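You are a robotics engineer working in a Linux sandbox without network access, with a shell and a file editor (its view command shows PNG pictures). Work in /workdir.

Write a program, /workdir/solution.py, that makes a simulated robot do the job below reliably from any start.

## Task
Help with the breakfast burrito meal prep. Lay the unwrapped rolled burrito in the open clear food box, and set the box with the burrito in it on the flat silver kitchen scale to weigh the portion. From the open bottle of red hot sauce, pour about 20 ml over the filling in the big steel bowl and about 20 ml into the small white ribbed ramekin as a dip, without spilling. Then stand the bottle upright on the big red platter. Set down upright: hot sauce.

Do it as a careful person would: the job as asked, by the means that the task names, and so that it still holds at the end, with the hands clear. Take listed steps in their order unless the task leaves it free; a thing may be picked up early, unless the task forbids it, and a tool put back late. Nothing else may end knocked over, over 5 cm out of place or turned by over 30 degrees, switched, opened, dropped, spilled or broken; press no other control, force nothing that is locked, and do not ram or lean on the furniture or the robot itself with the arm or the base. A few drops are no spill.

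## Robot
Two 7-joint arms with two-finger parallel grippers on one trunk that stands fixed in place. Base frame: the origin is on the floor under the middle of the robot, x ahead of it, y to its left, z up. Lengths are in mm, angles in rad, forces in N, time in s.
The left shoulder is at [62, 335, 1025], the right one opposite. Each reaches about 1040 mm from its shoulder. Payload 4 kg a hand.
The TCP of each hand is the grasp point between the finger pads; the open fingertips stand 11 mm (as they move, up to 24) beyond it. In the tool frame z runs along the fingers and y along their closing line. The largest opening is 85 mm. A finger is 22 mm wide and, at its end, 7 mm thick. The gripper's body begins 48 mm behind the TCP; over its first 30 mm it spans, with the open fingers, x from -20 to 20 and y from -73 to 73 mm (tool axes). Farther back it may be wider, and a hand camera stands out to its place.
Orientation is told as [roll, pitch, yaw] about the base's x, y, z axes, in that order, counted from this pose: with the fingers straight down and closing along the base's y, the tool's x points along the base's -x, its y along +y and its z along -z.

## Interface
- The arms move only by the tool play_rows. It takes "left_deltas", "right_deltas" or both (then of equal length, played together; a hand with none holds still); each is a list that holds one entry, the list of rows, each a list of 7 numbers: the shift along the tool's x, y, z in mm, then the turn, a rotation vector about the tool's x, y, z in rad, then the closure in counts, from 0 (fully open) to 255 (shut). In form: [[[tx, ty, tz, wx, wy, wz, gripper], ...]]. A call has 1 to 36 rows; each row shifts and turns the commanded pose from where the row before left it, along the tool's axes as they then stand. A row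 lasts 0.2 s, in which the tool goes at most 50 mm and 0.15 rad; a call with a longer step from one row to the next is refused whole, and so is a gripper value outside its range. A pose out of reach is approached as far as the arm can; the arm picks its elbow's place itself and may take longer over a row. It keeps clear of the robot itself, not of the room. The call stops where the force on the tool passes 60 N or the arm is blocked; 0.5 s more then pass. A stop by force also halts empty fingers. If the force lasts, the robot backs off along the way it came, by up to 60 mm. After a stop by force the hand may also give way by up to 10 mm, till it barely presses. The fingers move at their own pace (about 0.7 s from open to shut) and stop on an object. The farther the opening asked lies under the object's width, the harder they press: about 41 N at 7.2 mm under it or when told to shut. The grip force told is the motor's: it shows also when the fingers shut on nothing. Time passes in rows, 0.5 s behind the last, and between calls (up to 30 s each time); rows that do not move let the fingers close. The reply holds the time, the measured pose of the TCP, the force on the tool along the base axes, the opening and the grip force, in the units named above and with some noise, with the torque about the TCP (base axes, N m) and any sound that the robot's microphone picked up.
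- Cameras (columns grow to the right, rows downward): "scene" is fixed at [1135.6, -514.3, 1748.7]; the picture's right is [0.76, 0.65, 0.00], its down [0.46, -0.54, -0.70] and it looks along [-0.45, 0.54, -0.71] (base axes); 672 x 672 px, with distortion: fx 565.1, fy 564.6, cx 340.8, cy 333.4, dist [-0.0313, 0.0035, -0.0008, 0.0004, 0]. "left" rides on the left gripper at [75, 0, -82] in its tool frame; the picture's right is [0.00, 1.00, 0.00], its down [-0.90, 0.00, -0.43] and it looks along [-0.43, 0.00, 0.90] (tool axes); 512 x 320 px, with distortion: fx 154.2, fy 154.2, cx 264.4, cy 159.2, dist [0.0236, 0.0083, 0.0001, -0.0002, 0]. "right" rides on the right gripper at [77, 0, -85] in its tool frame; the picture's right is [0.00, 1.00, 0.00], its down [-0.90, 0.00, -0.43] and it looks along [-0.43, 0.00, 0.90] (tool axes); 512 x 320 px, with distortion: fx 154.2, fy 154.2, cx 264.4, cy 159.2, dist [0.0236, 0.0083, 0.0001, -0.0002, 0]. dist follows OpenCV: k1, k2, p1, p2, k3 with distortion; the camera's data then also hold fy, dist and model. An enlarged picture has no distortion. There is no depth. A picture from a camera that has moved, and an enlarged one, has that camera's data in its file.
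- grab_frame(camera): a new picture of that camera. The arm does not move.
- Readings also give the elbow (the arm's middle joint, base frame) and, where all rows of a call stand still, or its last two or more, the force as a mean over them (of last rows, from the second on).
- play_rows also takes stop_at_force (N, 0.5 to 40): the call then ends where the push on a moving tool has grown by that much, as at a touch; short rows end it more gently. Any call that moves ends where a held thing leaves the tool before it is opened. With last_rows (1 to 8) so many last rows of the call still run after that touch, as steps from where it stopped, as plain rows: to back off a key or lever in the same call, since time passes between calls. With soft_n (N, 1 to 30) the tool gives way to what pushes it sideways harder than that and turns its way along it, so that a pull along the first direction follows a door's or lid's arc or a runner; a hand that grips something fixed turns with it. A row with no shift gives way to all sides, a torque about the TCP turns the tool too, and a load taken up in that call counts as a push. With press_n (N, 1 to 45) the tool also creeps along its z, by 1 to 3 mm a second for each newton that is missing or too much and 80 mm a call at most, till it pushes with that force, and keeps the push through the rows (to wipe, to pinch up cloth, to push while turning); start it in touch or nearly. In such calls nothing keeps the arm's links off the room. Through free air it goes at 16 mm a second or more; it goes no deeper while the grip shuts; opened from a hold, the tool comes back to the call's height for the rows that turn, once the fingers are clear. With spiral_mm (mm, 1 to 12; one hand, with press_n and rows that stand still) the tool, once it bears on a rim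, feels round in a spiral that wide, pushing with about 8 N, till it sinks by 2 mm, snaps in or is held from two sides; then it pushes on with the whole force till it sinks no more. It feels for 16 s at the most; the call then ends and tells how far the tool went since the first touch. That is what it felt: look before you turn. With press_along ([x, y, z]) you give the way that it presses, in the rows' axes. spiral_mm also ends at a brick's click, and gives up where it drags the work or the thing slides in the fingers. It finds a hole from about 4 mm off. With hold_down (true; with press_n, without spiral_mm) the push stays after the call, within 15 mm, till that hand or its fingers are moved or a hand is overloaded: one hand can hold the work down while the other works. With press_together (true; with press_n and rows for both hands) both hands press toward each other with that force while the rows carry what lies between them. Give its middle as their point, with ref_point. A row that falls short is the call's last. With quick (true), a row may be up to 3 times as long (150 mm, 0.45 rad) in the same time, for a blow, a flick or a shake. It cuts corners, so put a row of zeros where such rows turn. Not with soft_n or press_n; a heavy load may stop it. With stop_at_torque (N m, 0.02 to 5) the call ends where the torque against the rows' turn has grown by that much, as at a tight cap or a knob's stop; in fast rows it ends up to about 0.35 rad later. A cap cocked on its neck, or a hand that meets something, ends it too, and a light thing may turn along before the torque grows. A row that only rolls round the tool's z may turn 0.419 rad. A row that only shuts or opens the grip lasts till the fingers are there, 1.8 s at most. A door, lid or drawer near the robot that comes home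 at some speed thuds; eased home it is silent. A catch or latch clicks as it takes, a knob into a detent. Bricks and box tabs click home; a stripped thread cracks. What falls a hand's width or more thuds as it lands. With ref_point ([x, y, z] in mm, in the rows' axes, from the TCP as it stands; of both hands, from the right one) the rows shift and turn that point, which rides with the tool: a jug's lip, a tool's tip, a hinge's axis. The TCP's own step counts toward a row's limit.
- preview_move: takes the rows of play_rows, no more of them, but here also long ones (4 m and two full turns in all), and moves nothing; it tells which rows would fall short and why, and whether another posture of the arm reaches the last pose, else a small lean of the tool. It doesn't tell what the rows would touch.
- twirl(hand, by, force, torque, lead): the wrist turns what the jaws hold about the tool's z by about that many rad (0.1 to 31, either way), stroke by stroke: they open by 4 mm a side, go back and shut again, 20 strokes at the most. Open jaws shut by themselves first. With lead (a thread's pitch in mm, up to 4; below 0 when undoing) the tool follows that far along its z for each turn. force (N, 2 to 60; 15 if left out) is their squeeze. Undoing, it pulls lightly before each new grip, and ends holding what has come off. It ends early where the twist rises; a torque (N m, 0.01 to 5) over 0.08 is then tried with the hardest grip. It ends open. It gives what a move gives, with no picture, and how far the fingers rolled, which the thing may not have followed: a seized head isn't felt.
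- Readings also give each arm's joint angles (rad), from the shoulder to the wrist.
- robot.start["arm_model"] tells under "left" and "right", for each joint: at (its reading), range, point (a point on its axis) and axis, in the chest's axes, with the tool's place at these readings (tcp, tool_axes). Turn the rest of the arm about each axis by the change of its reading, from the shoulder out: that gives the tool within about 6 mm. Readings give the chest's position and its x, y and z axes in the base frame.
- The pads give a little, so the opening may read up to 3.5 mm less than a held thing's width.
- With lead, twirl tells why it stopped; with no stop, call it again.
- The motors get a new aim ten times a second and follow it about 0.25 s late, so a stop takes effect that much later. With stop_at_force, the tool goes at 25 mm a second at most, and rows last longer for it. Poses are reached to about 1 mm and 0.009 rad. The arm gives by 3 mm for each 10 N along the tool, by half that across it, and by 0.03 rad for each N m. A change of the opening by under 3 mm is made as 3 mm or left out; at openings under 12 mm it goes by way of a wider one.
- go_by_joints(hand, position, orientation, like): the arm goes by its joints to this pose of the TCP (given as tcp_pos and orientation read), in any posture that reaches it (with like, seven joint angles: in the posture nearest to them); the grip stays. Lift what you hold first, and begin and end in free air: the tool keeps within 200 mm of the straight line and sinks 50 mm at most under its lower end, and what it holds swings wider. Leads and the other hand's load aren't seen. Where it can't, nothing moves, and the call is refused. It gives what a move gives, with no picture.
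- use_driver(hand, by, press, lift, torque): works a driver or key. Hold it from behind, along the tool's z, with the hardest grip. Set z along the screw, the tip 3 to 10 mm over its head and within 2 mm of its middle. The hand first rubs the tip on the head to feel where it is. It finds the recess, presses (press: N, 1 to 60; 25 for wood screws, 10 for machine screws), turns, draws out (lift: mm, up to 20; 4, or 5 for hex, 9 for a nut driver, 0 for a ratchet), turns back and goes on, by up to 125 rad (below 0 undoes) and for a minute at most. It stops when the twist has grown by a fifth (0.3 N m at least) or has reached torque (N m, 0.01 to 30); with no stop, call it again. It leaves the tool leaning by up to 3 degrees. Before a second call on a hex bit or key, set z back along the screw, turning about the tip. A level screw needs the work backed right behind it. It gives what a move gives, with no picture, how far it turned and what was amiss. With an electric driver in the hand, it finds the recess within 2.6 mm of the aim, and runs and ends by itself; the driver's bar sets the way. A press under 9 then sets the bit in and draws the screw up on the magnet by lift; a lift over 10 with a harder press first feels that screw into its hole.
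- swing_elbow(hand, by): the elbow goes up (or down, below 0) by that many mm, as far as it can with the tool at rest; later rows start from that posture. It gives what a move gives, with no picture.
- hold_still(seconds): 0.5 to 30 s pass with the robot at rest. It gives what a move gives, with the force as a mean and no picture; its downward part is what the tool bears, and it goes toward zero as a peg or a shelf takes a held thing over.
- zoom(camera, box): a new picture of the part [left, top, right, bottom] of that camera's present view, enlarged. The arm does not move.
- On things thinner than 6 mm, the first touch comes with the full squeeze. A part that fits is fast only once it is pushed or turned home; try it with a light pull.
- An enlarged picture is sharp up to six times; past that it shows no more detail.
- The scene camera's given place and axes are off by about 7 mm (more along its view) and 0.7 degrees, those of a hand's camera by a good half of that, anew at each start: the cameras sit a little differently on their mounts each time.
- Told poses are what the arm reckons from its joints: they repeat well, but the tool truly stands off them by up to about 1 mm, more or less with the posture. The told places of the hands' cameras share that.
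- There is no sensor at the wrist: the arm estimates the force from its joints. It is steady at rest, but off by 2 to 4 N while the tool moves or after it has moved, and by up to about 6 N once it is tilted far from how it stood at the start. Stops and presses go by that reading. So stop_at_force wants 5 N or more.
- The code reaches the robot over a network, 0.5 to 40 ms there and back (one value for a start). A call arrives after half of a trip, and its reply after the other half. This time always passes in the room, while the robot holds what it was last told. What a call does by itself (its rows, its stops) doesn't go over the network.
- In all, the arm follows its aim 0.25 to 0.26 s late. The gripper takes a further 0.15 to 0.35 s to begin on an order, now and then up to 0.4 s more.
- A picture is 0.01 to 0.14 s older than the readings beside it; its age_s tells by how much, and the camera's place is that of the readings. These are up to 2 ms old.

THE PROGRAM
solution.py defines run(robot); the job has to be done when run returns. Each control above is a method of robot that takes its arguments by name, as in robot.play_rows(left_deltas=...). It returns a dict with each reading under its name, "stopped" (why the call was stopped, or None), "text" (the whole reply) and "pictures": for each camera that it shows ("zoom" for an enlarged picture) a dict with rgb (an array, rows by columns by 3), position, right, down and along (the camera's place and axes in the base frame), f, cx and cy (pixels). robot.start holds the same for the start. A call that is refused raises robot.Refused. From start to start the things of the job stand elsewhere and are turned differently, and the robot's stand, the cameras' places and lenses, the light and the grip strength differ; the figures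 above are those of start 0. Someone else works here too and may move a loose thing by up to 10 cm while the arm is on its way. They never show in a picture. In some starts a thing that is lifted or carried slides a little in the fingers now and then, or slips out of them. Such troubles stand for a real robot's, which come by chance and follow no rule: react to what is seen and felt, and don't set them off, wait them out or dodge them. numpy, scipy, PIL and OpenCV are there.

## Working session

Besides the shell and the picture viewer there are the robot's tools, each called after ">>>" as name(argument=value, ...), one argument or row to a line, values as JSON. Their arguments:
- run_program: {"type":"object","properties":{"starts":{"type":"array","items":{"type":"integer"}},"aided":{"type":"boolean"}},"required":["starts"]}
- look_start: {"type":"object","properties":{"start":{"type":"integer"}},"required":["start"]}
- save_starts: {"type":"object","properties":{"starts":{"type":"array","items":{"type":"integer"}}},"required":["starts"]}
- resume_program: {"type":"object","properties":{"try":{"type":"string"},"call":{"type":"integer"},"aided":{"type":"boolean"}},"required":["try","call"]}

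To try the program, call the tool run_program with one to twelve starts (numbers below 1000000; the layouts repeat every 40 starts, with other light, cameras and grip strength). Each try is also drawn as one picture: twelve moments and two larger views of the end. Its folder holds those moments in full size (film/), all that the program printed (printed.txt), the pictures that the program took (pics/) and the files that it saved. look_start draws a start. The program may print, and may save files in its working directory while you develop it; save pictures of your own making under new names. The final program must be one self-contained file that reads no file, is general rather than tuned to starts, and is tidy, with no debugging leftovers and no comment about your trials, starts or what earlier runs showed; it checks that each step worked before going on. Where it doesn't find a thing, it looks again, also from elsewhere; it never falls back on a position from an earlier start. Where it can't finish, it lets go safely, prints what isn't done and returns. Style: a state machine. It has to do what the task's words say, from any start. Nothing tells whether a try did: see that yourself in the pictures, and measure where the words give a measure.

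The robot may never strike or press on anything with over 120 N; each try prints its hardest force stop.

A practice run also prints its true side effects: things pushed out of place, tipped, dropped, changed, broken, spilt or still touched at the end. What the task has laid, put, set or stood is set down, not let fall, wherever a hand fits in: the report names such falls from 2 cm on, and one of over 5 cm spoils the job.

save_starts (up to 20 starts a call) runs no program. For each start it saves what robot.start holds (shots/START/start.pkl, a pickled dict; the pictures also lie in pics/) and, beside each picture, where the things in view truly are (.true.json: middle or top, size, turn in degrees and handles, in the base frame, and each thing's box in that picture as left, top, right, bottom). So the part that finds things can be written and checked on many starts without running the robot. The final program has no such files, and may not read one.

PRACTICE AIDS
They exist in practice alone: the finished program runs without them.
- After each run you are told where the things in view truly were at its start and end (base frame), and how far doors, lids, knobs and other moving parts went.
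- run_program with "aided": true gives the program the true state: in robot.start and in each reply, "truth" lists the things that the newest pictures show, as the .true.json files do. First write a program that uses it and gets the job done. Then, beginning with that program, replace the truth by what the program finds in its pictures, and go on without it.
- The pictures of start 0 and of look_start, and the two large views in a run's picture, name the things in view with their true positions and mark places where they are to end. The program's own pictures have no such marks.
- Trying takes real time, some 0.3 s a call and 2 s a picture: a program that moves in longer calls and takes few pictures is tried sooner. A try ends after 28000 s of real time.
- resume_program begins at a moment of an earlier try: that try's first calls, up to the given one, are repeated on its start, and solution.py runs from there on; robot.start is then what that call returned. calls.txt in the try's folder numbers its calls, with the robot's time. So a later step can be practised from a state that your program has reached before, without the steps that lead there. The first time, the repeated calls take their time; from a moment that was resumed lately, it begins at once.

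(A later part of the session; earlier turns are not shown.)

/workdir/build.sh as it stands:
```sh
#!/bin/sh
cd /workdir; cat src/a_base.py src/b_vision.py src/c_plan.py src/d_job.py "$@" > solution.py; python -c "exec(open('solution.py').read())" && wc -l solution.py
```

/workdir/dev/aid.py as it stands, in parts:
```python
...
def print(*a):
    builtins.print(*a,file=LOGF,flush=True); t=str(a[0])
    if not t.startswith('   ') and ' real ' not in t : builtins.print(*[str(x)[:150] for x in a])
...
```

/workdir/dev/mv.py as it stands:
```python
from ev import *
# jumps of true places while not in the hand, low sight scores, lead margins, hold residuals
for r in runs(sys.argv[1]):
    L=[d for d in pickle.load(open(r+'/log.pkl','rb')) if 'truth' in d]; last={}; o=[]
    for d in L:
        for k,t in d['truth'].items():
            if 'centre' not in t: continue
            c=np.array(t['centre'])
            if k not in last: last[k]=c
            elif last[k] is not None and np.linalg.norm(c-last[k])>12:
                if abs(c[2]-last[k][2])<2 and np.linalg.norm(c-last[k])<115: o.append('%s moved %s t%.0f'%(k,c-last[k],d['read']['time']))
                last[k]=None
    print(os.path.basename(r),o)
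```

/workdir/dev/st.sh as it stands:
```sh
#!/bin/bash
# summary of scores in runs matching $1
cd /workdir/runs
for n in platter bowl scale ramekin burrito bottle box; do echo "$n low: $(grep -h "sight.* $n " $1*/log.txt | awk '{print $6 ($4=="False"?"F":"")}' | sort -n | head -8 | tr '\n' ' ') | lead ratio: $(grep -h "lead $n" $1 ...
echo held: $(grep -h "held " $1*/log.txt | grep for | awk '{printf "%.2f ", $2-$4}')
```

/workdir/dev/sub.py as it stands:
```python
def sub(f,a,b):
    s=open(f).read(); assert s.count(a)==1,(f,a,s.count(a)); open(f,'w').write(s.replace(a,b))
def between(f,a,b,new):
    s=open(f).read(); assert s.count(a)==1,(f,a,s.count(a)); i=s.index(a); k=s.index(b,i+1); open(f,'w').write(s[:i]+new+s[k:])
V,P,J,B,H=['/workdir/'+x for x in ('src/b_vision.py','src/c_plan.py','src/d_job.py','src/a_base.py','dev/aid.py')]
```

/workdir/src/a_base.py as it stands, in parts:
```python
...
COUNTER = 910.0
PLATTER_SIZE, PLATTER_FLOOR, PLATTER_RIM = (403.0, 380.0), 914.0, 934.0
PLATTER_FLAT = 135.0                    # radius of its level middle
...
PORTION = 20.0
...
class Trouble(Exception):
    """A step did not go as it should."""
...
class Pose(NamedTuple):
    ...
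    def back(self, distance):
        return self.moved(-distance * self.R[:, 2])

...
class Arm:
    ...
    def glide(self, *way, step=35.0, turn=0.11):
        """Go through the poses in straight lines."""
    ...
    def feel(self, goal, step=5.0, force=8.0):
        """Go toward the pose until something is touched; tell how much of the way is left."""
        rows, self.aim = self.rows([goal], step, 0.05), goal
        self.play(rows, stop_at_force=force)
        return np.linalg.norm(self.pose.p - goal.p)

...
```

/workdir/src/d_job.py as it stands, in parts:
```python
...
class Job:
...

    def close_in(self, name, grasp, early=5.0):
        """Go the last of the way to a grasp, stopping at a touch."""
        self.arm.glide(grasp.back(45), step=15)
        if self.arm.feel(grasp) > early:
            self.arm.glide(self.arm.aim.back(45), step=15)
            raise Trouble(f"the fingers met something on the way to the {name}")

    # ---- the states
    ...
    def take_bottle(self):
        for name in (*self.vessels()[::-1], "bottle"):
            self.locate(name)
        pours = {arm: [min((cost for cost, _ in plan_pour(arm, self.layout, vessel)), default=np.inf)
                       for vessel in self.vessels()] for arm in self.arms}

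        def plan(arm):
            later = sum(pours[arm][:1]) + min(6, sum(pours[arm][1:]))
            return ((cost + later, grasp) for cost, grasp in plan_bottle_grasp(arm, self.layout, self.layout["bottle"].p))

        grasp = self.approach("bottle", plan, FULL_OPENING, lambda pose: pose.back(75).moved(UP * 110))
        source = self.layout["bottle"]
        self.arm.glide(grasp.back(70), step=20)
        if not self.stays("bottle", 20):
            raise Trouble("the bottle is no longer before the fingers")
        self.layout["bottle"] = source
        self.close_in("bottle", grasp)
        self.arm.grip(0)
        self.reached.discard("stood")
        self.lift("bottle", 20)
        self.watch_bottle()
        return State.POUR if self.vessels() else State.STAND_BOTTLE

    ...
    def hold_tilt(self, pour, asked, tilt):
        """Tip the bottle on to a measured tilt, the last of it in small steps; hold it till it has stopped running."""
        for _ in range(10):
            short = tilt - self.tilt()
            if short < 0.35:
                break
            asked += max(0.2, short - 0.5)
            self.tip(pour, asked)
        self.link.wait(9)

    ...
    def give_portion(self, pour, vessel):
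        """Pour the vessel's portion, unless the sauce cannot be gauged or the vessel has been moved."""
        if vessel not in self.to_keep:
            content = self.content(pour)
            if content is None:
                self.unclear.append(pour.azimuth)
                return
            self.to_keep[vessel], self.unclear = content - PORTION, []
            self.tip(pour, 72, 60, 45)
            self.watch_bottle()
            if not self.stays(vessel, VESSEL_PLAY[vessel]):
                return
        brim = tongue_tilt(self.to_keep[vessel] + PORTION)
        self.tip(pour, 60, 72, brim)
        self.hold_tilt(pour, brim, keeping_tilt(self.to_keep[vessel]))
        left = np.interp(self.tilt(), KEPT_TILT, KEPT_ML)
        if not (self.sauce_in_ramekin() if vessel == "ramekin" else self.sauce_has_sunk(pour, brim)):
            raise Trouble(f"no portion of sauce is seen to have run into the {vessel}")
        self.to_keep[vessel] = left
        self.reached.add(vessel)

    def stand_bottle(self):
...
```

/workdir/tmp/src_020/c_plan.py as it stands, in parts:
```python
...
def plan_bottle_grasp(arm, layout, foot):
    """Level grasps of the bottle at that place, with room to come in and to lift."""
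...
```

>>> run_program(
  starts=[6,2,12,8,9,10,11,13,16,17,18,19],
  aided=true,
)

```text
start 6: the program ran to its end; ended at 392 s after 230 calls; force stops 0; side effects: none; picture: runs/025_start6/film.png
truly, at the start (base frame, mm): rolled burrito middle [716.0, -78.0, 932.0]; food box top [796.0, 209.0, 914.0], turned 51.0 degrees; food box middle [796.0, 209.0, 940.0], turned 51.0 degrees; kitchen scale pan top [598.0, 160.0, 928.0], turned -90.0 degrees; hot sauce bottle middle [641.0, -462.0, 1001.0], turned 114.0 degrees; steel mixing bowl middle [954.0, -307.0, 963.0], turned 180.0 degrees; ramekin middle [1006.0, 102.0, 933.0], turned 135.0 degrees; red platter top [614.0, -169.0, 914.0], turned 180.0 degrees; kitchen scale tare button middle [494.0, 105.0, 929.0], slid to -0.0 (shut 0.0, open 2.0); kitchen scale middle [580.0, 160.0, 919.0], turned -90.0 degrees; red platter middle [614.0, -149.0, 922.0], turned 180.0 degrees
truly, at the end (base frame, mm): rolled burrito middle [607.0, 170.0, 947.0]; food box top [599.0, 162.0, 932.0], turned 2.0 degrees; food box middle [599.0, 162.0, 958.0], turned 2.0 degrees; kitchen scale pan top [598.0, 160.0, 928.0], turned -90.0 degrees; hot sauce bottle middle [615.0, -147.0, 1005.0], turned 138.0 degrees; steel mixing bowl middle [954.0, -307.0, 963.0], turned 180.0 degrees; ramekin middle [1006.0, 102.0, 933.0], turned 135.0 degrees; red platter top [614.0, -169.0, 914.0], turned 180.0 degrees
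truly, parts that move: kitchen scale tare button slides from 0 (shut) to 2 (open) mm: -0 at the start, -0 to -0 on the way, -0 at the end; island right drawer slides from 0 (shut) to 360 (open) mm: 0 at the start, 0 to 0 on the way, 0 at the end; carton flap turns from 48 (shut) to -35 (open) degrees: 0 at the start, 0 to 0 on the way, 0 at the end
TAKE_BOX: the fingers met something on the way to the box
GAUGE bowl 67.5 aside 75 right
GAUGE ramekin None aside -75 left
The job is done.

start 2: the program ran to its end; ended at 347 s after 195 calls; force stops 0; side effects: none; picture: runs/025_start2/film.png
truly, at the start (base frame, mm): rolled burrito middle [593.0, -420.0, 932.0]; food box top [844.0, -284.0, 914.0], turned -28.0 degrees; food box middle [844.0, -284.0, 940.0], turned -28.0 degrees; kitchen scale pan top [677.0, -168.0, 928.0], turned -135.0 degrees; hot sauce bottle middle [296.0, -597.0, 1001.0], turned 174.0 degrees; steel mixing bowl middle [599.0, -750.0, 963.0], turned 135.0 degrees; ramekin middle [880.0, -528.0, 933.0], turned -48.0 degrees; red platter top [456.0, -412.0, 914.0], turned 135.0 degrees; red platter middle [470.0, -398.0, 922.0], turned 135.0 degrees; lid middle [226.0, -552.0, 919.0], turned 135.0 degrees; kitchen scale tare button middle [565.0, -134.0, 929.0], slid to -0.0 (shut 0.0, open 2.0)
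truly, at the end (base frame, mm): rolled burrito middle [670.0, -161.0, 947.0]; food box top [676.0, -163.0, 932.0], turned -44.0 degrees; food box middle [676.0, -163.0, 958.0], turned -44.0 degrees; kitchen scale pan top [677.0, -168.0, 928.0], turned -135.0 degrees; hot sauce bottle middle [470.0, -386.0, 1005.0], turned 96.0 degrees; steel mixing bowl middle [599.0, -750.0, 963.0], turned 135.0 degrees; ramekin middle [880.0, -528.0, 933.0], turned -48.0 degrees; red platter top [456.0, -412.0, 914.0], turned 135.0 degrees; wrapped burrito middle [175.0, -756.0, 953.0]; wrapped burrito middle [201.0, -747.0, 924.0]; serving spoon middle [555.0, -734.0, 999.0], turned -22.0 degrees; lid middle [226.0, -552.0, 919.0], turned 135.0 degrees; wrapped burrito middle [149.0, -764.0, 926.0]; freezer bag middle [118.0, -761.0, 927.0]; red platter middle [470.0, -398.0, 922.0], turned 135.0 degrees; cling film sheet middle [332.0, -964.0, 910.0], its own corners [[554.0, -925.0, 910.0], [371.0, -741.0, 910.0], [109.0, -1003.0, 910.0], [293.0, -1186.0, 910.0]], 100% lying open
truly, parts that move: kitchen scale tare button slides from 0 (shut) to 2 (open) mm: -0 at the start, -0 to -0 on the way, -0 at the end; island right drawer slides from 0 (shut) to 360 (open) mm: 0 at the start, 0 to 0 on the way, 0 at the end; carton flap turns from 48 (shut) to -35 (open) degrees: 0 at the start, 0 to 0 on the way, 0 at the end
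GAUGE bowl 66.4 aside 75 right
GAUGE ramekin 43.6 aside -75 right
The job is done.

start 12: the program ran to its end; ended at 400 s after 218 calls; force stops 0; side effects: none; picture: runs/025_start12/film.png
truly, at the start (base frame, mm): rolled burrito middle [561.0, 451.0, 932.0]; food box top [507.0, 832.0, 914.0], turned 156.0 degrees; food box middle [507.0, 832.0, 940.0], turned 156.0 degrees; kitchen scale pan top [310.0, 536.0, 928.0], turned -45.0 degrees; hot sauce bottle middle [764.0, 196.0, 1001.0], turned 112.0 degrees; steel mixing bowl middle [891.0, 458.0, 963.0], turned -135.0 degrees; ramekin middle [711.0, 774.0, 933.0], turned -29.0 degrees; red platter top [554.0, 315.0, 914.0], turned -135.0 degrees; kitchen scale tare button middle [275.0, 424.0, 929.0], slid to -0.0 (shut 0.0, open 2.0); kitchen scale middle [297.0, 523.0, 919.0], turned -45.0 degrees; red platter middle [540.0, 329.0, 922.0], turned -135.0 degrees; lid middle [693.0, 85.0, 919.0], turned -135.0 degrees
truly, at the end (base frame, mm): rolled burrito middle [304.0, 545.0, 947.0]; food box top [306.0, 537.0, 932.0], turned -134.0 degrees; food box middle [306.0, 537.0, 958.0], turned -134.0 degrees; kitchen scale pan top [310.0, 536.0, 928.0], turned -45.0 degrees; hot sauce bottle middle [539.0, 331.0, 1005.0], turned 80.0 degrees; steel mixing bowl middle [891.0, 458.0, 963.0], turned -135.0 degrees; ramekin middle [711.0, 774.0, 933.0], turned -29.0 degrees; red platter top [554.0, 315.0, 914.0], turned -135.0 degrees; kitchen scale middle [297.0, 523.0, 919.0], turned -45.0 degrees; kitchen scale tare button middle [275.0, 424.0, 929.0], slid to -0.0 (shut 0.0, open 2.0)
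truly, parts that move: kitchen scale tare button slides from 0 (shut) to 2 (open) mm: -0 at the start, -0 to -0 on the way, -0 at the end
GAUGE bowl 65.9 aside -75 left
GAUGE ramekin 46.4 aside -75 left
STAND_BOTTLE: the bottle has slid in the fingers
The job is done.

start 8: the program ran to its end; ended at 329 s after 194 calls; force stops 0; side effects: none; picture: runs/025_start8/film.png
truly, at the start (base frame, mm): rolled burrito middle [766.0, 122.0, 932.0]; food box top [862.0, 483.0, 914.0], turned -83.0 degrees; food box middle [862.0, 483.0, 940.0], turned -83.0 degrees; kitchen scale pan top [648.0, 360.0, 928.0], turned -90.0 degrees; hot sauce bottle middle [661.0, -230.0, 1001.0], turned -88.0 degrees; steel mixing bowl middle [1004.0, -107.0, 963.0], turned 180.0 degrees; ramekin middle [930.0, 150.0, 933.0], turned 180.0 degrees; red platter top [664.0, 31.0, 914.0], turned 180.0 degrees; kitchen scale tare button middle [544.0, 305.0, 929.0], slid to -0.0 (shut 0.0, open 2.0); lid middle [600.0, -230.0, 919.0], turned 180.0 degrees; red platter middle [664.0, 51.0, 922.0], turned 180.0 degrees
truly, at the end (base frame, mm): rolled burrito middle [650.0, 368.0, 947.0]; food box top [649.0, 363.0, 932.0], turned 0.0 degrees; food box middle [649.0, 363.0, 958.0], turned 0.0 degrees; kitchen scale pan top [648.0, 360.0, 928.0], turned -90.0 degrees; hot sauce bottle middle [666.0, 52.0, 1005.0], turned -69.0 degrees; steel mixing bowl middle [1004.0, -107.0, 963.0], turned 180.0 degrees; ramekin middle [930.0, 150.0, 933.0], turned 180.0 degrees; red platter top [664.0, 31.0, 914.0], turned 180.0 degrees
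truly, parts that move: kitchen scale tare button slides from 0 (shut) to 2 (open) mm: -0 at the start, -0 to -0 on the way, -0 at the end; island right drawer slides from 0 (shut) to 360 (open) mm: 0 at the start, 0 to 0 on the way, 0 at the end
GAUGE bowl 73.6 aside -75 left
GAUGE ramekin 56.7 aside -75 left
The job is done.

start 9: the program ran to its end; ended at 328 s after 192 calls; force stops 0; side effects: none; picture: runs/025_start9/film.png
truly, at the start (base frame, mm): rolled burrito middle [716.0, 172.0, 932.0]; food box top [802.0, 600.0, 914.0], turned -143.0 degrees; food box middle [802.0, 600.0, 940.0], turned -143.0 degrees; kitchen scale pan top [598.0, 410.0, 928.0], turned -90.0 degrees; hot sauce bottle middle [640.0, -174.0, 1001.0], turned -84.0 degrees; steel mixing bowl middle [954.0, -57.0, 963.0], turned 180.0 degrees; ramekin middle [885.0, 287.0, 933.0], turned -44.0 degrees; red platter top [614.0, 81.0, 914.0], turned 180.0 degrees; kitchen scale tare button middle [494.0, 355.0, 929.0], slid to -0.0 (shut 0.0, open 2.0); lid middle [550.0, -180.0, 919.0], turned 180.0 degrees; kitchen scale middle [580.0, 410.0, 919.0], turned -90.0 degrees; red platter middle [614.0, 101.0, 922.0], turned 180.0 degrees
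truly, at the end (base frame, mm): rolled burrito middle [604.0, 419.0, 947.0]; food box top [598.0, 411.0, 932.0], turned -179.0 degrees; food box middle [598.0, 411.0, 958.0], turned -179.0 degrees; kitchen scale pan top [598.0, 410.0, 928.0], turned -90.0 degrees; hot sauce bottle middle [618.0, 101.0, 1005.0], turned -45.0 degrees; steel mixing bowl middle [954.0, -57.0, 963.0], turned 180.0 degrees; ramekin middle [885.0, 287.0, 933.0], turned -44.0 degrees; red platter top [614.0, 81.0, 914.0], turned 180.0 degrees
truly, parts that move: kitchen scale tare button slides from 0 (shut) to 2 (open) mm: -0 at the start, -0 to -0 on the way, -0 at the end; island right drawer slides from 0 (shut) to 360 (open) mm: 0 at the start, 0 to 0 on the way, 0 at the end
GAUGE bowl 61.7 aside -75 left
GAUGE ramekin 43.4 aside -75 left
The job is done.

start 10: the program ran to its end; ended at 329 s after 198 calls; force stops 0; side effects: none; picture: runs/025_start10/film.png
truly, at the start (base frame, mm): rolled burrito middle [766.0, 172.0, 932.0]; food box top [856.0, 452.0, 914.0], turned 118.0 degrees; food box middle [856.0, 452.0, 940.0], turned 118.0 degrees; kitchen scale pan top [648.0, 410.0, 928.0], turned -90.0 degrees; hot sauce bottle middle [681.0, -209.0, 1001.0], turned 153.0 degrees; steel mixing bowl middle [1004.0, -57.0, 963.0], turned 180.0 degrees; ramekin middle [948.0, 233.0, 933.0], turned -173.0 degrees; red platter top [664.0, 81.0, 914.0], turned 180.0 degrees; lid middle [600.0, -180.0, 919.0], turned 180.0 degrees; kitchen scale tare button middle [544.0, 355.0, 929.0], slid to -0.0 (shut 0.0, open 2.0)
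truly, at the end (base frame, mm): rolled burrito middle [649.0, 419.0, 947.0]; food box top [647.0, 413.0, 932.0], turned -179.0 degrees; food box middle [647.0, 413.0, 958.0], turned -179.0 degrees; kitchen scale pan top [648.0, 410.0, 928.0], turned -90.0 degrees; hot sauce bottle middle [668.0, 104.0, 1005.0], turned 174.0 degrees; steel mixing bowl middle [1004.0, -57.0, 963.0], turned 180.0 degrees; ramekin middle [948.0, 233.0, 933.0], turned -173.0 degrees; red platter top [664.0, 81.0, 914.0], turned 180.0 degrees
truly, parts that move: kitchen scale tare button slides from 0 (shut) to 2 (open) mm: -0 at the start, -0 to -0 on the way, -0 at the end
GAUGE bowl 78.0 aside -75 left
GAUGE ramekin 56.8 aside -75 left
The job is done.

start 11: the program ran to its end; ended at 319 s after 194 calls; force stops 0; side effects: none; picture: runs/025_start11/film.png
truly, at the start (base frame, mm): rolled burrito middle [716.0, 172.0, 932.0]; food box middle [841.0, 474.0, 940.0], turned -138.0 degrees; kitchen scale pan top [598.0, 410.0, 928.0], turned -90.0 degrees; hot sauce bottle middle [678.0, -207.0, 1001.0], turned -14.0 degrees; steel mixing bowl middle [954.0, -57.0, 963.0], turned 180.0 degrees; ramekin middle [946.0, 277.0, 933.0], turned -177.0 degrees; red platter top [614.0, 81.0, 914.0], turned 180.0 degrees; lid middle [550.0, -180.0, 919.0], turned 180.0 degrees; kitchen scale tare button middle [494.0, 355.0, 929.0], slid to -0.0 (shut 0.0, open 2.0); red platter middle [614.0, 101.0, 922.0], turned 180.0 degrees
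truly, at the end (base frame, mm): rolled burrito middle [605.0, 417.0, 947.0]; food box top [599.0, 410.0, 932.0], turned -180.0 degrees; food box middle [599.0, 410.0, 958.0], turned -180.0 degrees; kitchen scale pan top [598.0, 410.0, 928.0], turned -90.0 degrees; hot sauce bottle middle [615.0, 102.0, 1005.0], turned 25.0 degrees; steel mixing bowl middle [954.0, -57.0, 963.0], turned 180.0 degrees; ramekin middle [946.0, 277.0, 933.0], turned -177.0 degrees; red platter top [614.0, 81.0, 914.0], turned 180.0 degrees
truly, parts that move: kitchen scale tare button slides from 0 (shut) to 2 (open) mm: -0 at the start, -0 to -0 on the way, -0 at the end
GAUGE bowl 71.2 aside -75 left
GAUGE ramekin 52.0 aside -75 left
The job is done.

start 13: the program ran to its end; ended at 317 s after 192 calls; force stops 0; side effects: none; picture: runs/025_start13/film.png
truly, at the start (base frame, mm): rolled burrito middle [716.0, 122.0, 932.0]; food box top [858.0, 391.0, 914.0], turned 28.0 degrees; food box middle [858.0, 391.0, 940.0], turned 28.0 degrees; kitchen scale pan top [598.0, 360.0, 928.0], turned -90.0 degrees; hot sauce bottle middle [638.0, -201.0, 1001.0], turned -39.0 degrees; steel mixing bowl middle [954.0, -107.0, 963.0], turned 180.0 degrees; ramekin middle [898.0, 194.0, 933.0], turned 86.0 degrees; red platter top [614.0, 31.0, 914.0], turned 180.0 degrees; kitchen scale tare button middle [494.0, 305.0, 929.0], slid to -0.0 (shut 0.0, open 2.0); lid middle [550.0, -230.0, 919.0], turned 180.0 degrees; red platter middle [614.0, 51.0, 922.0], turned 180.0 degrees; kitchen scale middle [580.0, 360.0, 919.0], turned -90.0 degrees
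truly, at the end (base frame, mm): rolled burrito middle [608.0, 365.0, 947.0]; food box top [603.0, 357.0, 932.0], turned 0.0 degrees; food box middle [603.0, 357.0, 958.0], turned 0.0 degrees; kitchen scale pan top [598.0, 360.0, 928.0], turned -90.0 degrees; hot sauce bottle middle [612.0, 50.0, 1005.0], turned -11.0 degrees; steel mixing bowl middle [954.0, -107.0, 963.0], turned 180.0 degrees; ramekin middle [898.0, 194.0, 933.0], turned 86.0 degrees; red platter top [614.0, 31.0, 914.0], turned 180.0 degrees
truly, parts that move: kitchen scale tare button slides from 0 (shut) to 2 (open) mm: -0 at the start, -0 to -0 on the way, -0 at the end
GAUGE bowl 74.9 aside -75 left
GAUGE ramekin 55.1 aside -75 left
The job is done.

start 16: the program ran to its end; ended at 321 s after 193 calls; force stops 0; side effects: none; picture: runs/025_start16/film.png
truly, at the start (base frame, mm): rolled burrito middle [766.0, 72.0, 932.0]; food box top [953.0, 327.0, 914.0], turned 133.0 degrees; food box middle [953.0, 327.0, 940.0], turned 133.0 degrees; kitchen scale pan top [648.0, 310.0, 928.0], turned -90.0 degrees; hot sauce bottle middle [730.0, -259.0, 1001.0], turned 37.0 degrees; steel mixing bowl middle [1004.0, -157.0, 963.0], turned 180.0 degrees; ramekin middle [927.0, 138.0, 933.0], turned 25.0 degrees; red platter top [664.0, -19.0, 914.0], turned 180.0 degrees; kitchen scale tare button middle [544.0, 255.0, 929.0], slid to -0.0 (shut 0.0, open 2.0); lid middle [600.0, -280.0, 919.0], turned 180.0 degrees
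truly, at the end (base frame, mm): rolled burrito middle [654.0, 319.0, 947.0]; food box top [646.0, 313.0, 932.0], turned -180.0 degrees; food box middle [646.0, 313.0, 958.0], turned -180.0 degrees; kitchen scale pan top [648.0, 310.0, 928.0], turned -90.0 degrees; hot sauce bottle middle [664.0, 2.0, 1005.0], turned 47.0 degrees; steel mixing bowl middle [1004.0, -157.0, 963.0], turned 180.0 degrees; ramekin middle [927.0, 138.0, 933.0], turned 25.0 degrees; red platter top [664.0, -19.0, 914.0], turned 180.0 degrees
truly, parts that move: kitchen scale tare button slides from 0 (shut) to 2 (open) mm: -0 at the start, -0 to -0 on the way, -0 at the end; island right drawer slides from 0 (shut) to 360 (open) mm: 0 at the start, 0 to 0 on the way, 0 at the end
GAUGE bowl 62.6 aside -75 left
GAUGE ramekin 45.0 aside -75 left
The job is done.

start 17: the program ran to its end; ended at 314 s after 184 calls; force stops 0; side effects: none; picture: runs/025_start17/film.png
truly, at the start (base frame, mm): rolled burrito middle [716.0, 122.0, 932.0]; food box top [887.0, 481.0, 914.0], turned 161.0 degrees; food box middle [887.0, 481.0, 940.0], turned 161.0 degrees; kitchen scale pan top [598.0, 360.0, 928.0], turned -90.0 degrees; hot sauce bottle middle [642.0, -263.0, 1001.0], turned -138.0 degrees; steel mixing bowl middle [954.0, -107.0, 963.0], turned 180.0 degrees; ramekin middle [880.0, 150.0, 933.0], turned 180.0 degrees; red platter top [614.0, 31.0, 914.0], turned 180.0 degrees; kitchen scale tare button middle [494.0, 305.0, 929.0], slid to -0.0 (shut 0.0, open 2.0); lid middle [550.0, -230.0, 919.0], turned 180.0 degrees; red platter middle [614.0, 51.0, 922.0], turned 180.0 degrees; kitchen scale middle [580.0, 360.0, 919.0], turned -90.0 degrees
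truly, at the end (base frame, mm): rolled burrito middle [602.0, 367.0, 947.0]; food box top [599.0, 362.0, 932.0], turned -179.0 degrees; food box middle [599.0, 362.0, 958.0], turned -179.0 degrees; kitchen scale pan top [598.0, 360.0, 928.0], turned -90.0 degrees; hot sauce bottle middle [614.0, 51.0, 1005.0], turned -109.0 degrees; steel mixing bowl middle [954.0, -107.0, 963.0], turned 180.0 degrees; ramekin middle [880.0, 150.0, 933.0], turned 180.0 degrees; red platter top [614.0, 31.0, 914.0], turned 180.0 degrees
truly, parts that move: kitchen scale tare button slides from 0 (shut) to 2 (open) mm: -0 at the start, -0 to -0 on the way, -0 at the end; island right drawer slides from 0 (shut) to 360 (open) mm: 0 at the start, 0 to 0 on the way, 0 at the end; island middle top drawer slides from 0 (shut) to 360 (open) mm: 0 at the start, 0 to 0 on the way, 0 at the end
GAUGE bowl 60.5 aside -75 left
GAUGE ramekin 41.1 aside -75 left
The job is done.

start 18: the program ran to its end; ended at 312 s after 186 calls; force stops 0; side effects: none; picture: runs/025_start18/film.png
truly, at the start (base frame, mm): rolled burrito middle [716.0, 72.0, 932.0]; food box top [933.0, 349.0, 914.0], turned -177.0 degrees; food box middle [933.0, 349.0, 940.0], turned -177.0 degrees; kitchen scale pan top [598.0, 310.0, 928.0], turned -90.0 degrees; hot sauce bottle middle [666.0, -262.0, 1001.0], turned 162.0 degrees; steel mixing bowl middle [954.0, -157.0, 963.0], turned 180.0 degrees; ramekin middle [963.0, 203.0, 933.0], turned -24.0 degrees; red platter top [614.0, -19.0, 914.0], turned 180.0 degrees; kitchen scale tare button middle [494.0, 255.0, 929.0], slid to -0.0 (shut 0.0, open 2.0); lid middle [550.0, -280.0, 919.0], turned 180.0 degrees; red platter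 middle [614.0, 1.0, 922.0], turned 180.0 degrees; kitchen scale middle [580.0, 310.0, 919.0], turned -90.0 degrees
truly, at the end (base frame, mm): rolled burrito middle [602.0, 312.0, 947.0]; food box top [595.0, 308.0, 932.0], turned 180.0 degrees; food box middle [595.0, 308.0, 958.0], turned 180.0 degrees; kitchen scale pan top [598.0, 310.0, 928.0], turned -90.0 degrees; hot sauce bottle middle [611.0, 2.0, 1005.0], turned 165.0 degrees; steel mixing bowl middle [954.0, -157.0, 963.0], turned 180.0 degrees; ramekin middle [963.0, 203.0, 933.0], turned -24.0 degrees; red platter top [614.0, -19.0, 914.0], turned 180.0 degrees
truly, parts that move: kitchen scale tare button slides from 0 (shut) to 2 (open) mm: -0 at the start, -0 to -0 on the way, -0 at the end
GAUGE bowl 77.1 aside -75 left
GAUGE ramekin None aside -75 left
The job is done.

start 19: the program ran to its end; ended at 352 s after 214 calls; force stops 0; side effects: none; picture: runs/025_start19/film.png
truly, at the start (base frame, mm): rolled burrito middle [716.0, 122.0, 932.0]; food box top [925.0, 436.0, 914.0], turned 89.0 degrees; food box middle [925.0, 436.0, 940.0], turned 89.0 degrees; kitchen scale pan top [598.0, 360.0, 928.0], turned -90.0 degrees; hot sauce bottle middle [693.0, -265.0, 1001.0], turned -3.0 degrees; steel mixing bowl middle [954.0, -107.0, 963.0], turned 180.0 degrees; ramekin middle [953.0, 260.0, 933.0], turned -13.0 degrees; red platter top [614.0, 31.0, 914.0], turned 180.0 degrees; kitchen scale tare button middle [494.0, 305.0, 929.0], slid to -0.0 (shut 0.0, open 2.0); lid middle [550.0, -230.0, 919.0], turned 180.0 degrees; red platter middle [614.0, 51.0, 922.0], turned 180.0 degrees; kitchen scale middle [580.0, 360.0, 919.0], turned -90.0 degrees
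truly, at the end (base frame, mm): rolled burrito middle [598.0, 369.0, 947.0]; food box top [596.0, 363.0, 932.0], turned 180.0 degrees; food box middle [596.0, 363.0, 958.0], turned 180.0 degrees; kitchen scale pan top [598.0, 360.0, 928.0], turned -90.0 degrees; hot sauce bottle middle [617.0, 52.0, 1005.0], turned 25.0 degrees; steel mixing bowl middle [954.0, -107.0, 963.0], turned 180.0 degrees; ramekin middle [953.0, 260.0, 933.0], turned -13.0 degrees; red platter top [614.0, 31.0, 914.0], turned 180.0 degrees
truly, parts that move: kitchen scale tare button slides from 0 (shut) to 2 (open) mm: -0 at the start, -0 to -0 on the way, -0 at the end
TAKE_BOX: the box is not in the fingers
GAUGE bowl 61.0 aside -75 left
GAUGE ramekin None aside -75 left
The job is done.
```

```bash
cd /workdir/dev; ./st.sh 025; python mv.py 025 2>&1 | grep -v '\[\]'; grep -B6 -A8 "met something" ../runs/025_start6/log.txt | cut -c1-260; echo; grep -B6 -A8 "not in the fingers" ../runs/025_start19/log.txt | cut -c1-260; grep -h "stop t" ../runs/025*/log.txt | cut -c1-60 | awk '{$2="";print}' | sort | uniq -c | sort -rn | head
```

```text
platter low: 0.92 0.92 0.92 0.92 0.93 0.93 0.93 0.93  | lead ratio: 1.4 1.5 1.5 1.6 
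bowl low: 0.56 0.56 0.56 0.56 0.56 0.57 0.60 0.60  | lead ratio: 2.5 2.5 3.5 3.5 
scale low: 0.44 0.53 0.54 0.55 0.55 0.56 0.56 0.56  | lead ratio: 3.9 4.1 5.2 5.9 
ramekin low: 0.87 0.88 0.89 0.89 0.90 0.90 0.90 0.90  | lead ratio: 1.7 4.4 5.2 5.3 
burrito low: 0.69 0.72 0.72 0.72 0.72 0.72 0.73 0.73  | lead ratio: 2.0 2.2 2.5 2.7 
bottle low: 0.07 0.08 0.08 0.09 0.09 0.10 0.10 0.10  | lead ratio: 3.2 3.5 3.8 4.2 
box low: 0.36 0.42 0.42 0.43 0.48 0.49 0.49 0.49  | lead ratio: 1.3 1.4 2.2 2.2 
held: 0.08 -0.05 -0.24 -0.06 -0.08 -0.13 -0.08 -0.26 -0.24 0.13 -0.29 -0.41 0.06 -0.07 -0.27 -0.13 -0.04 -0.20 0.04 -0.17 -0.31 -0.38 -0.29 -0.37
025_start19 ['food box moved [-84. -46.   0.] t84']
025_start6 ['food box moved [-13. -86.   0.] t79']
TAKE_BOX t27.6 real 493 left [-0.19, 0.24, -0.77, 1.0, 0.27, 1.44, -0.16]
   sight t60.5 burrito True score 0.83 err [0. 6. 0.] 1.4
   sight t63.2 platter True score 0.93 err [3. 2. 0.] 0.0
   sight t66.5 box True score 0.61 err [4. 4. 0.] 0.0
   sight t69.8 box True score 0.36 err [-2.  3.  0.] -1.0
   stop t74.6 stopped in row 9 (left hand): the force on the tool changed by as much as was asked; the commanded pose now lies on the row's line, as far along as the tool got [] off aim [-5.4  2.7 21.3] F [0.4, 0.4, 1.1] w 40.4
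TAKE_BOX: the fingers met something on the way to the box
RECOVER t76.1 real 558 left [-0.07, 0.75, -0.7, 1.0, 0.51, 1.16, 0.21]
TAKE_BOX t76.1 real 558 left [-0.07, 0.75, -0.7, 1.0, 0.51, 1.16, 0.21]
   sight t78.8 burrito True score 0.83 err [0. 6. 0.] 2.4
   sight t81.5 platter True score 0.93 err [3. 2. 0.] 0.0
   sight t84.8 box True score 0.51 err [4. 5. 0.] 1.0
   sight t89.3 box True score 0.49 err [-1.  4.  0.] -1.0
STAGE_BOX t98.1 real 612 left [0.39, 0.87, -0.18, 0.83, 0.66, 1.28, -1.53]
   sight t110.0 box True score 0.88 err [3. 2. 0.] 0.0

   lead box 0.98/0.28 [-13.   4.   0.] 1.0000000000000142
TAKE_BOX t28.0 real 505 left [-0.49, -0.15, -0.38, 1.33, -0.12, 1.43, 0.11]
   sight t61.1 burrito True score 0.80 err [-2.  5.  0.] 1.6
   sight t63.5 platter True score 0.93 err [2. 1. 0.] 0.0
   sight t67.3 box True score 0.64 err [2. 3. 0.] 0.0
   sight t70.5 box True score 0.53 err [2. 3. 0.] 0.0
TAKE_BOX: the box is not in the fingers
RECOVER t76.9 real 571 left [-0.09, 0.95, -0.18, 0.96, 0.46, 0.43, -0.22]
TAKE_BOX t80.1 real 577 left [-0.09, 0.75, -0.17, 1.18, 0.45, 0.4, -0.25]
   sight t83.9 burrito True score 0.82 err [-2.  5.  0.] 1.6
   sight t86.4 platter True score 0.93 err [3. 1. 0.] 0.0
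   sight t90.6 box True score 0.62 err [ 0.7 -0.4  0. ] 0.0
   sight t94.0 box True score 0.61 err [1.7 4.6 0. ] 0.0
STAGE_BOX t102.2 real 629 left [0.01, 0.87, -0.18, 0.83, 0.35, 0.96, -0.19]
   sight t115.1 box True score 0.81 err [2.  0.9 0. ] 1.0
      2 stop  stopped in row 8 (left hand): the force on th
      1 stop  stopped in row 9 (left hand): the force on the
      1 stop  stopped in row 1 (left hand): the held thing
```

View /workdir/runs/025_start6/film.png

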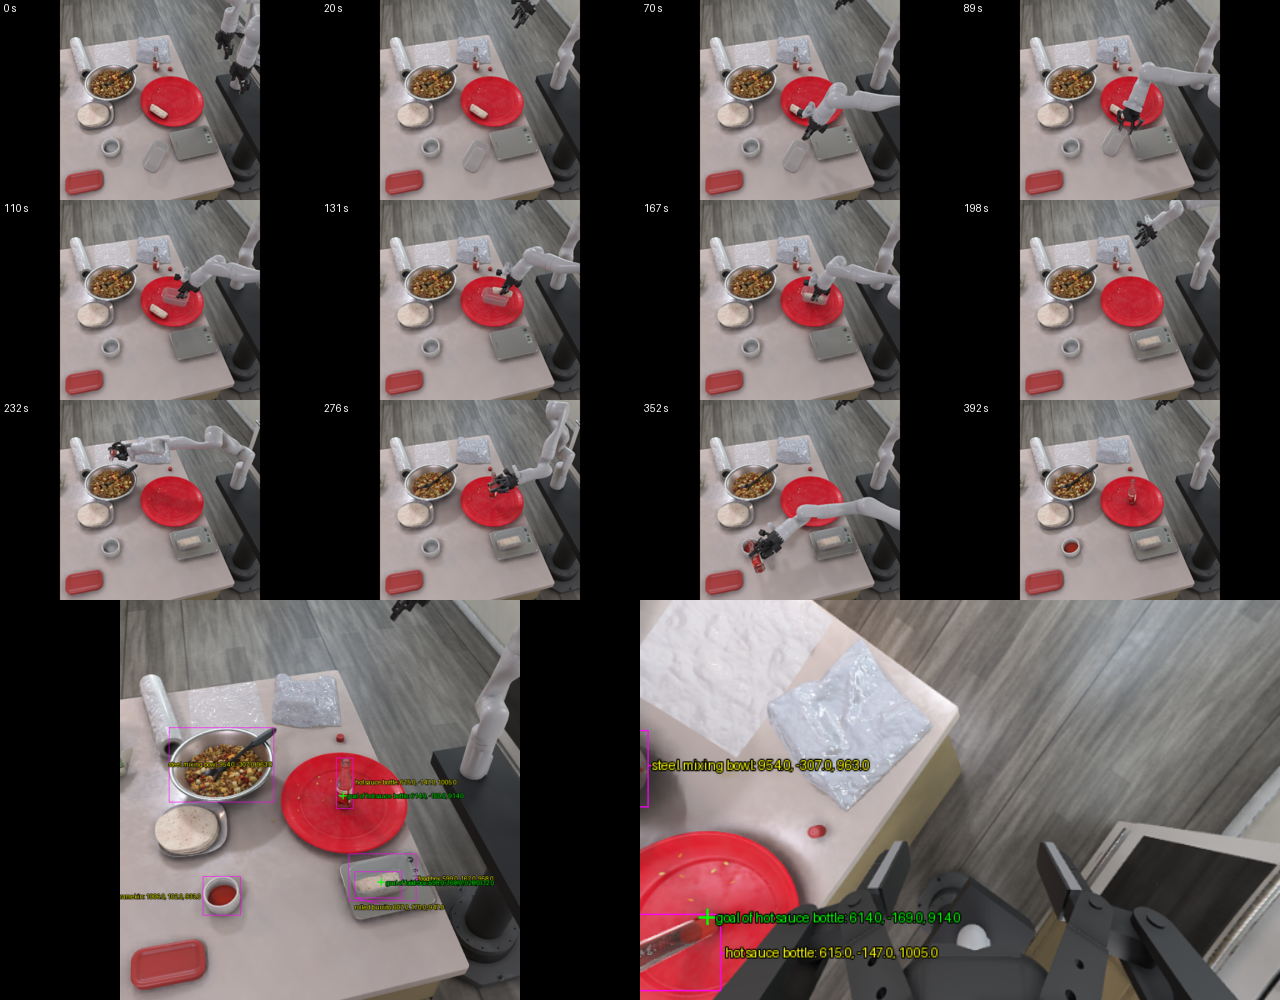

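```bash
cd /workdir/dev; grep -h -B3 -A3 "the held thing" ../runs/025*/log.txt | cut -c1-250; python - <<'E'
from sub import *
sub(J,"            if short < 0.35:","            if short < 0.3:")
sub(B,"PLATTER_SIZE, PLATTER_FLOOR, PLATTER_RIM = (403.0, 380.0), 914.0, 934.0","PLATTER_FLOOR, PLATTER_RIM = 914.0, 934.0")
sub(J,'''            return ((cost + later, grasp) for cost, grasp in plan_bottle_grasp(arm, self.layout, self.layout["bottle"].p))
''','''            for cost, grasp in plan_bottle_grasp(arm, self.layout, self.layout["bottle"].p):
                yield cost + later, grasp
''')
sub(J,'''    def close_in(self, name, grasp, early=5.0):
        """Go the last of the way to a grasp, stopping at a touch."""
        self.arm.glide(grasp.back(45), step=15)
        if self.arm.feel(grasp) > early:
            self.arm.glide(self.arm.aim.back(45), step=15)
            raise Trouble(f"the fingers met something on the way to the {name}")
''','''    def edge_to(self, name, goal, early=5.0):
        """Go slowly to a pose near the thing; come back from a touch that is too early."""
        start = self.arm.aim
        if self.arm.feel(goal) > early:
            self.arm.glide(start, step=15)
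            raise Trouble(f"the hand met something on the way to the {name}")

    def close_in(self, name, grasp, early=5.0):
        self.arm.glide(grasp.back(45), step=15)
        self.edge_to(name, grasp, early)
''')
sub(J,'''        self.arm.glide(grasp.back(70), step=20)
''','''        self.edge_to("bottle", grasp.back(70))
''')
sub(J,'''        self.to_keep[vessel] = left
        self.reached.add(vessel)
''','''        print(f"Poured about {self.to_keep[vessel] + PORTION - left:.0f} ml into the {vessel}; {left:.0f} ml are left.")
        self.to_keep[vessel] = left
        self.reached.add(vessel)
''')
E
cd ..; ./build.sh; awk 'length>120{print FILENAME": "FNR": "length}' src/*.py; ls runs/025_start6 runs/025_start6/pics | head -30
```

```text
   sight t118.6 box True score 0.87 err [ 3.  -0.1  0. ] 1.0
   sight t121.2 burrito True score 0.81 err [-2.  5.  0.] 1.6
   sight t125.1 burrito True score 0.87 err [0. 3. 0.] 1.6
   stop t133.0 stopped in row 1 (left hand): the held thing left the tool; the commanded pose is now the measured one [] off aim [-0.4 -0.6  1.3] F [-1.2, -0.8, 2.5] w 39.8
LAY_BURRITO t134.7 real 714 left [0.13, 0.8, -0.19, 0.93, -0.05, 1.17, 0.65]
   sight t139.2 box True score 0.61 err [-2.  -0.1  0. ] 2.0
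   sight t152.7 box True score 0.78 err [ 4.  -3.1  0. ] 0.0
1538 solution.py
runs/025_start6:
calls.txt
film
film.png
log.pkl
log.txt
pics
printed.txt
solution.py

runs/025_start6/pics:
000_left.json
000_left.png
000_right.json
000_right.png
000_scene.json
000_scene.png
001_left.json
001_left.png
002_right.json
002_right.png
003_scene.json
003_scene.png
010_zoom.json
010_zoom.png
016_zoom.json
016_zoom.png
020_zoom.json
020_zoom.png
024_zoom.json
```

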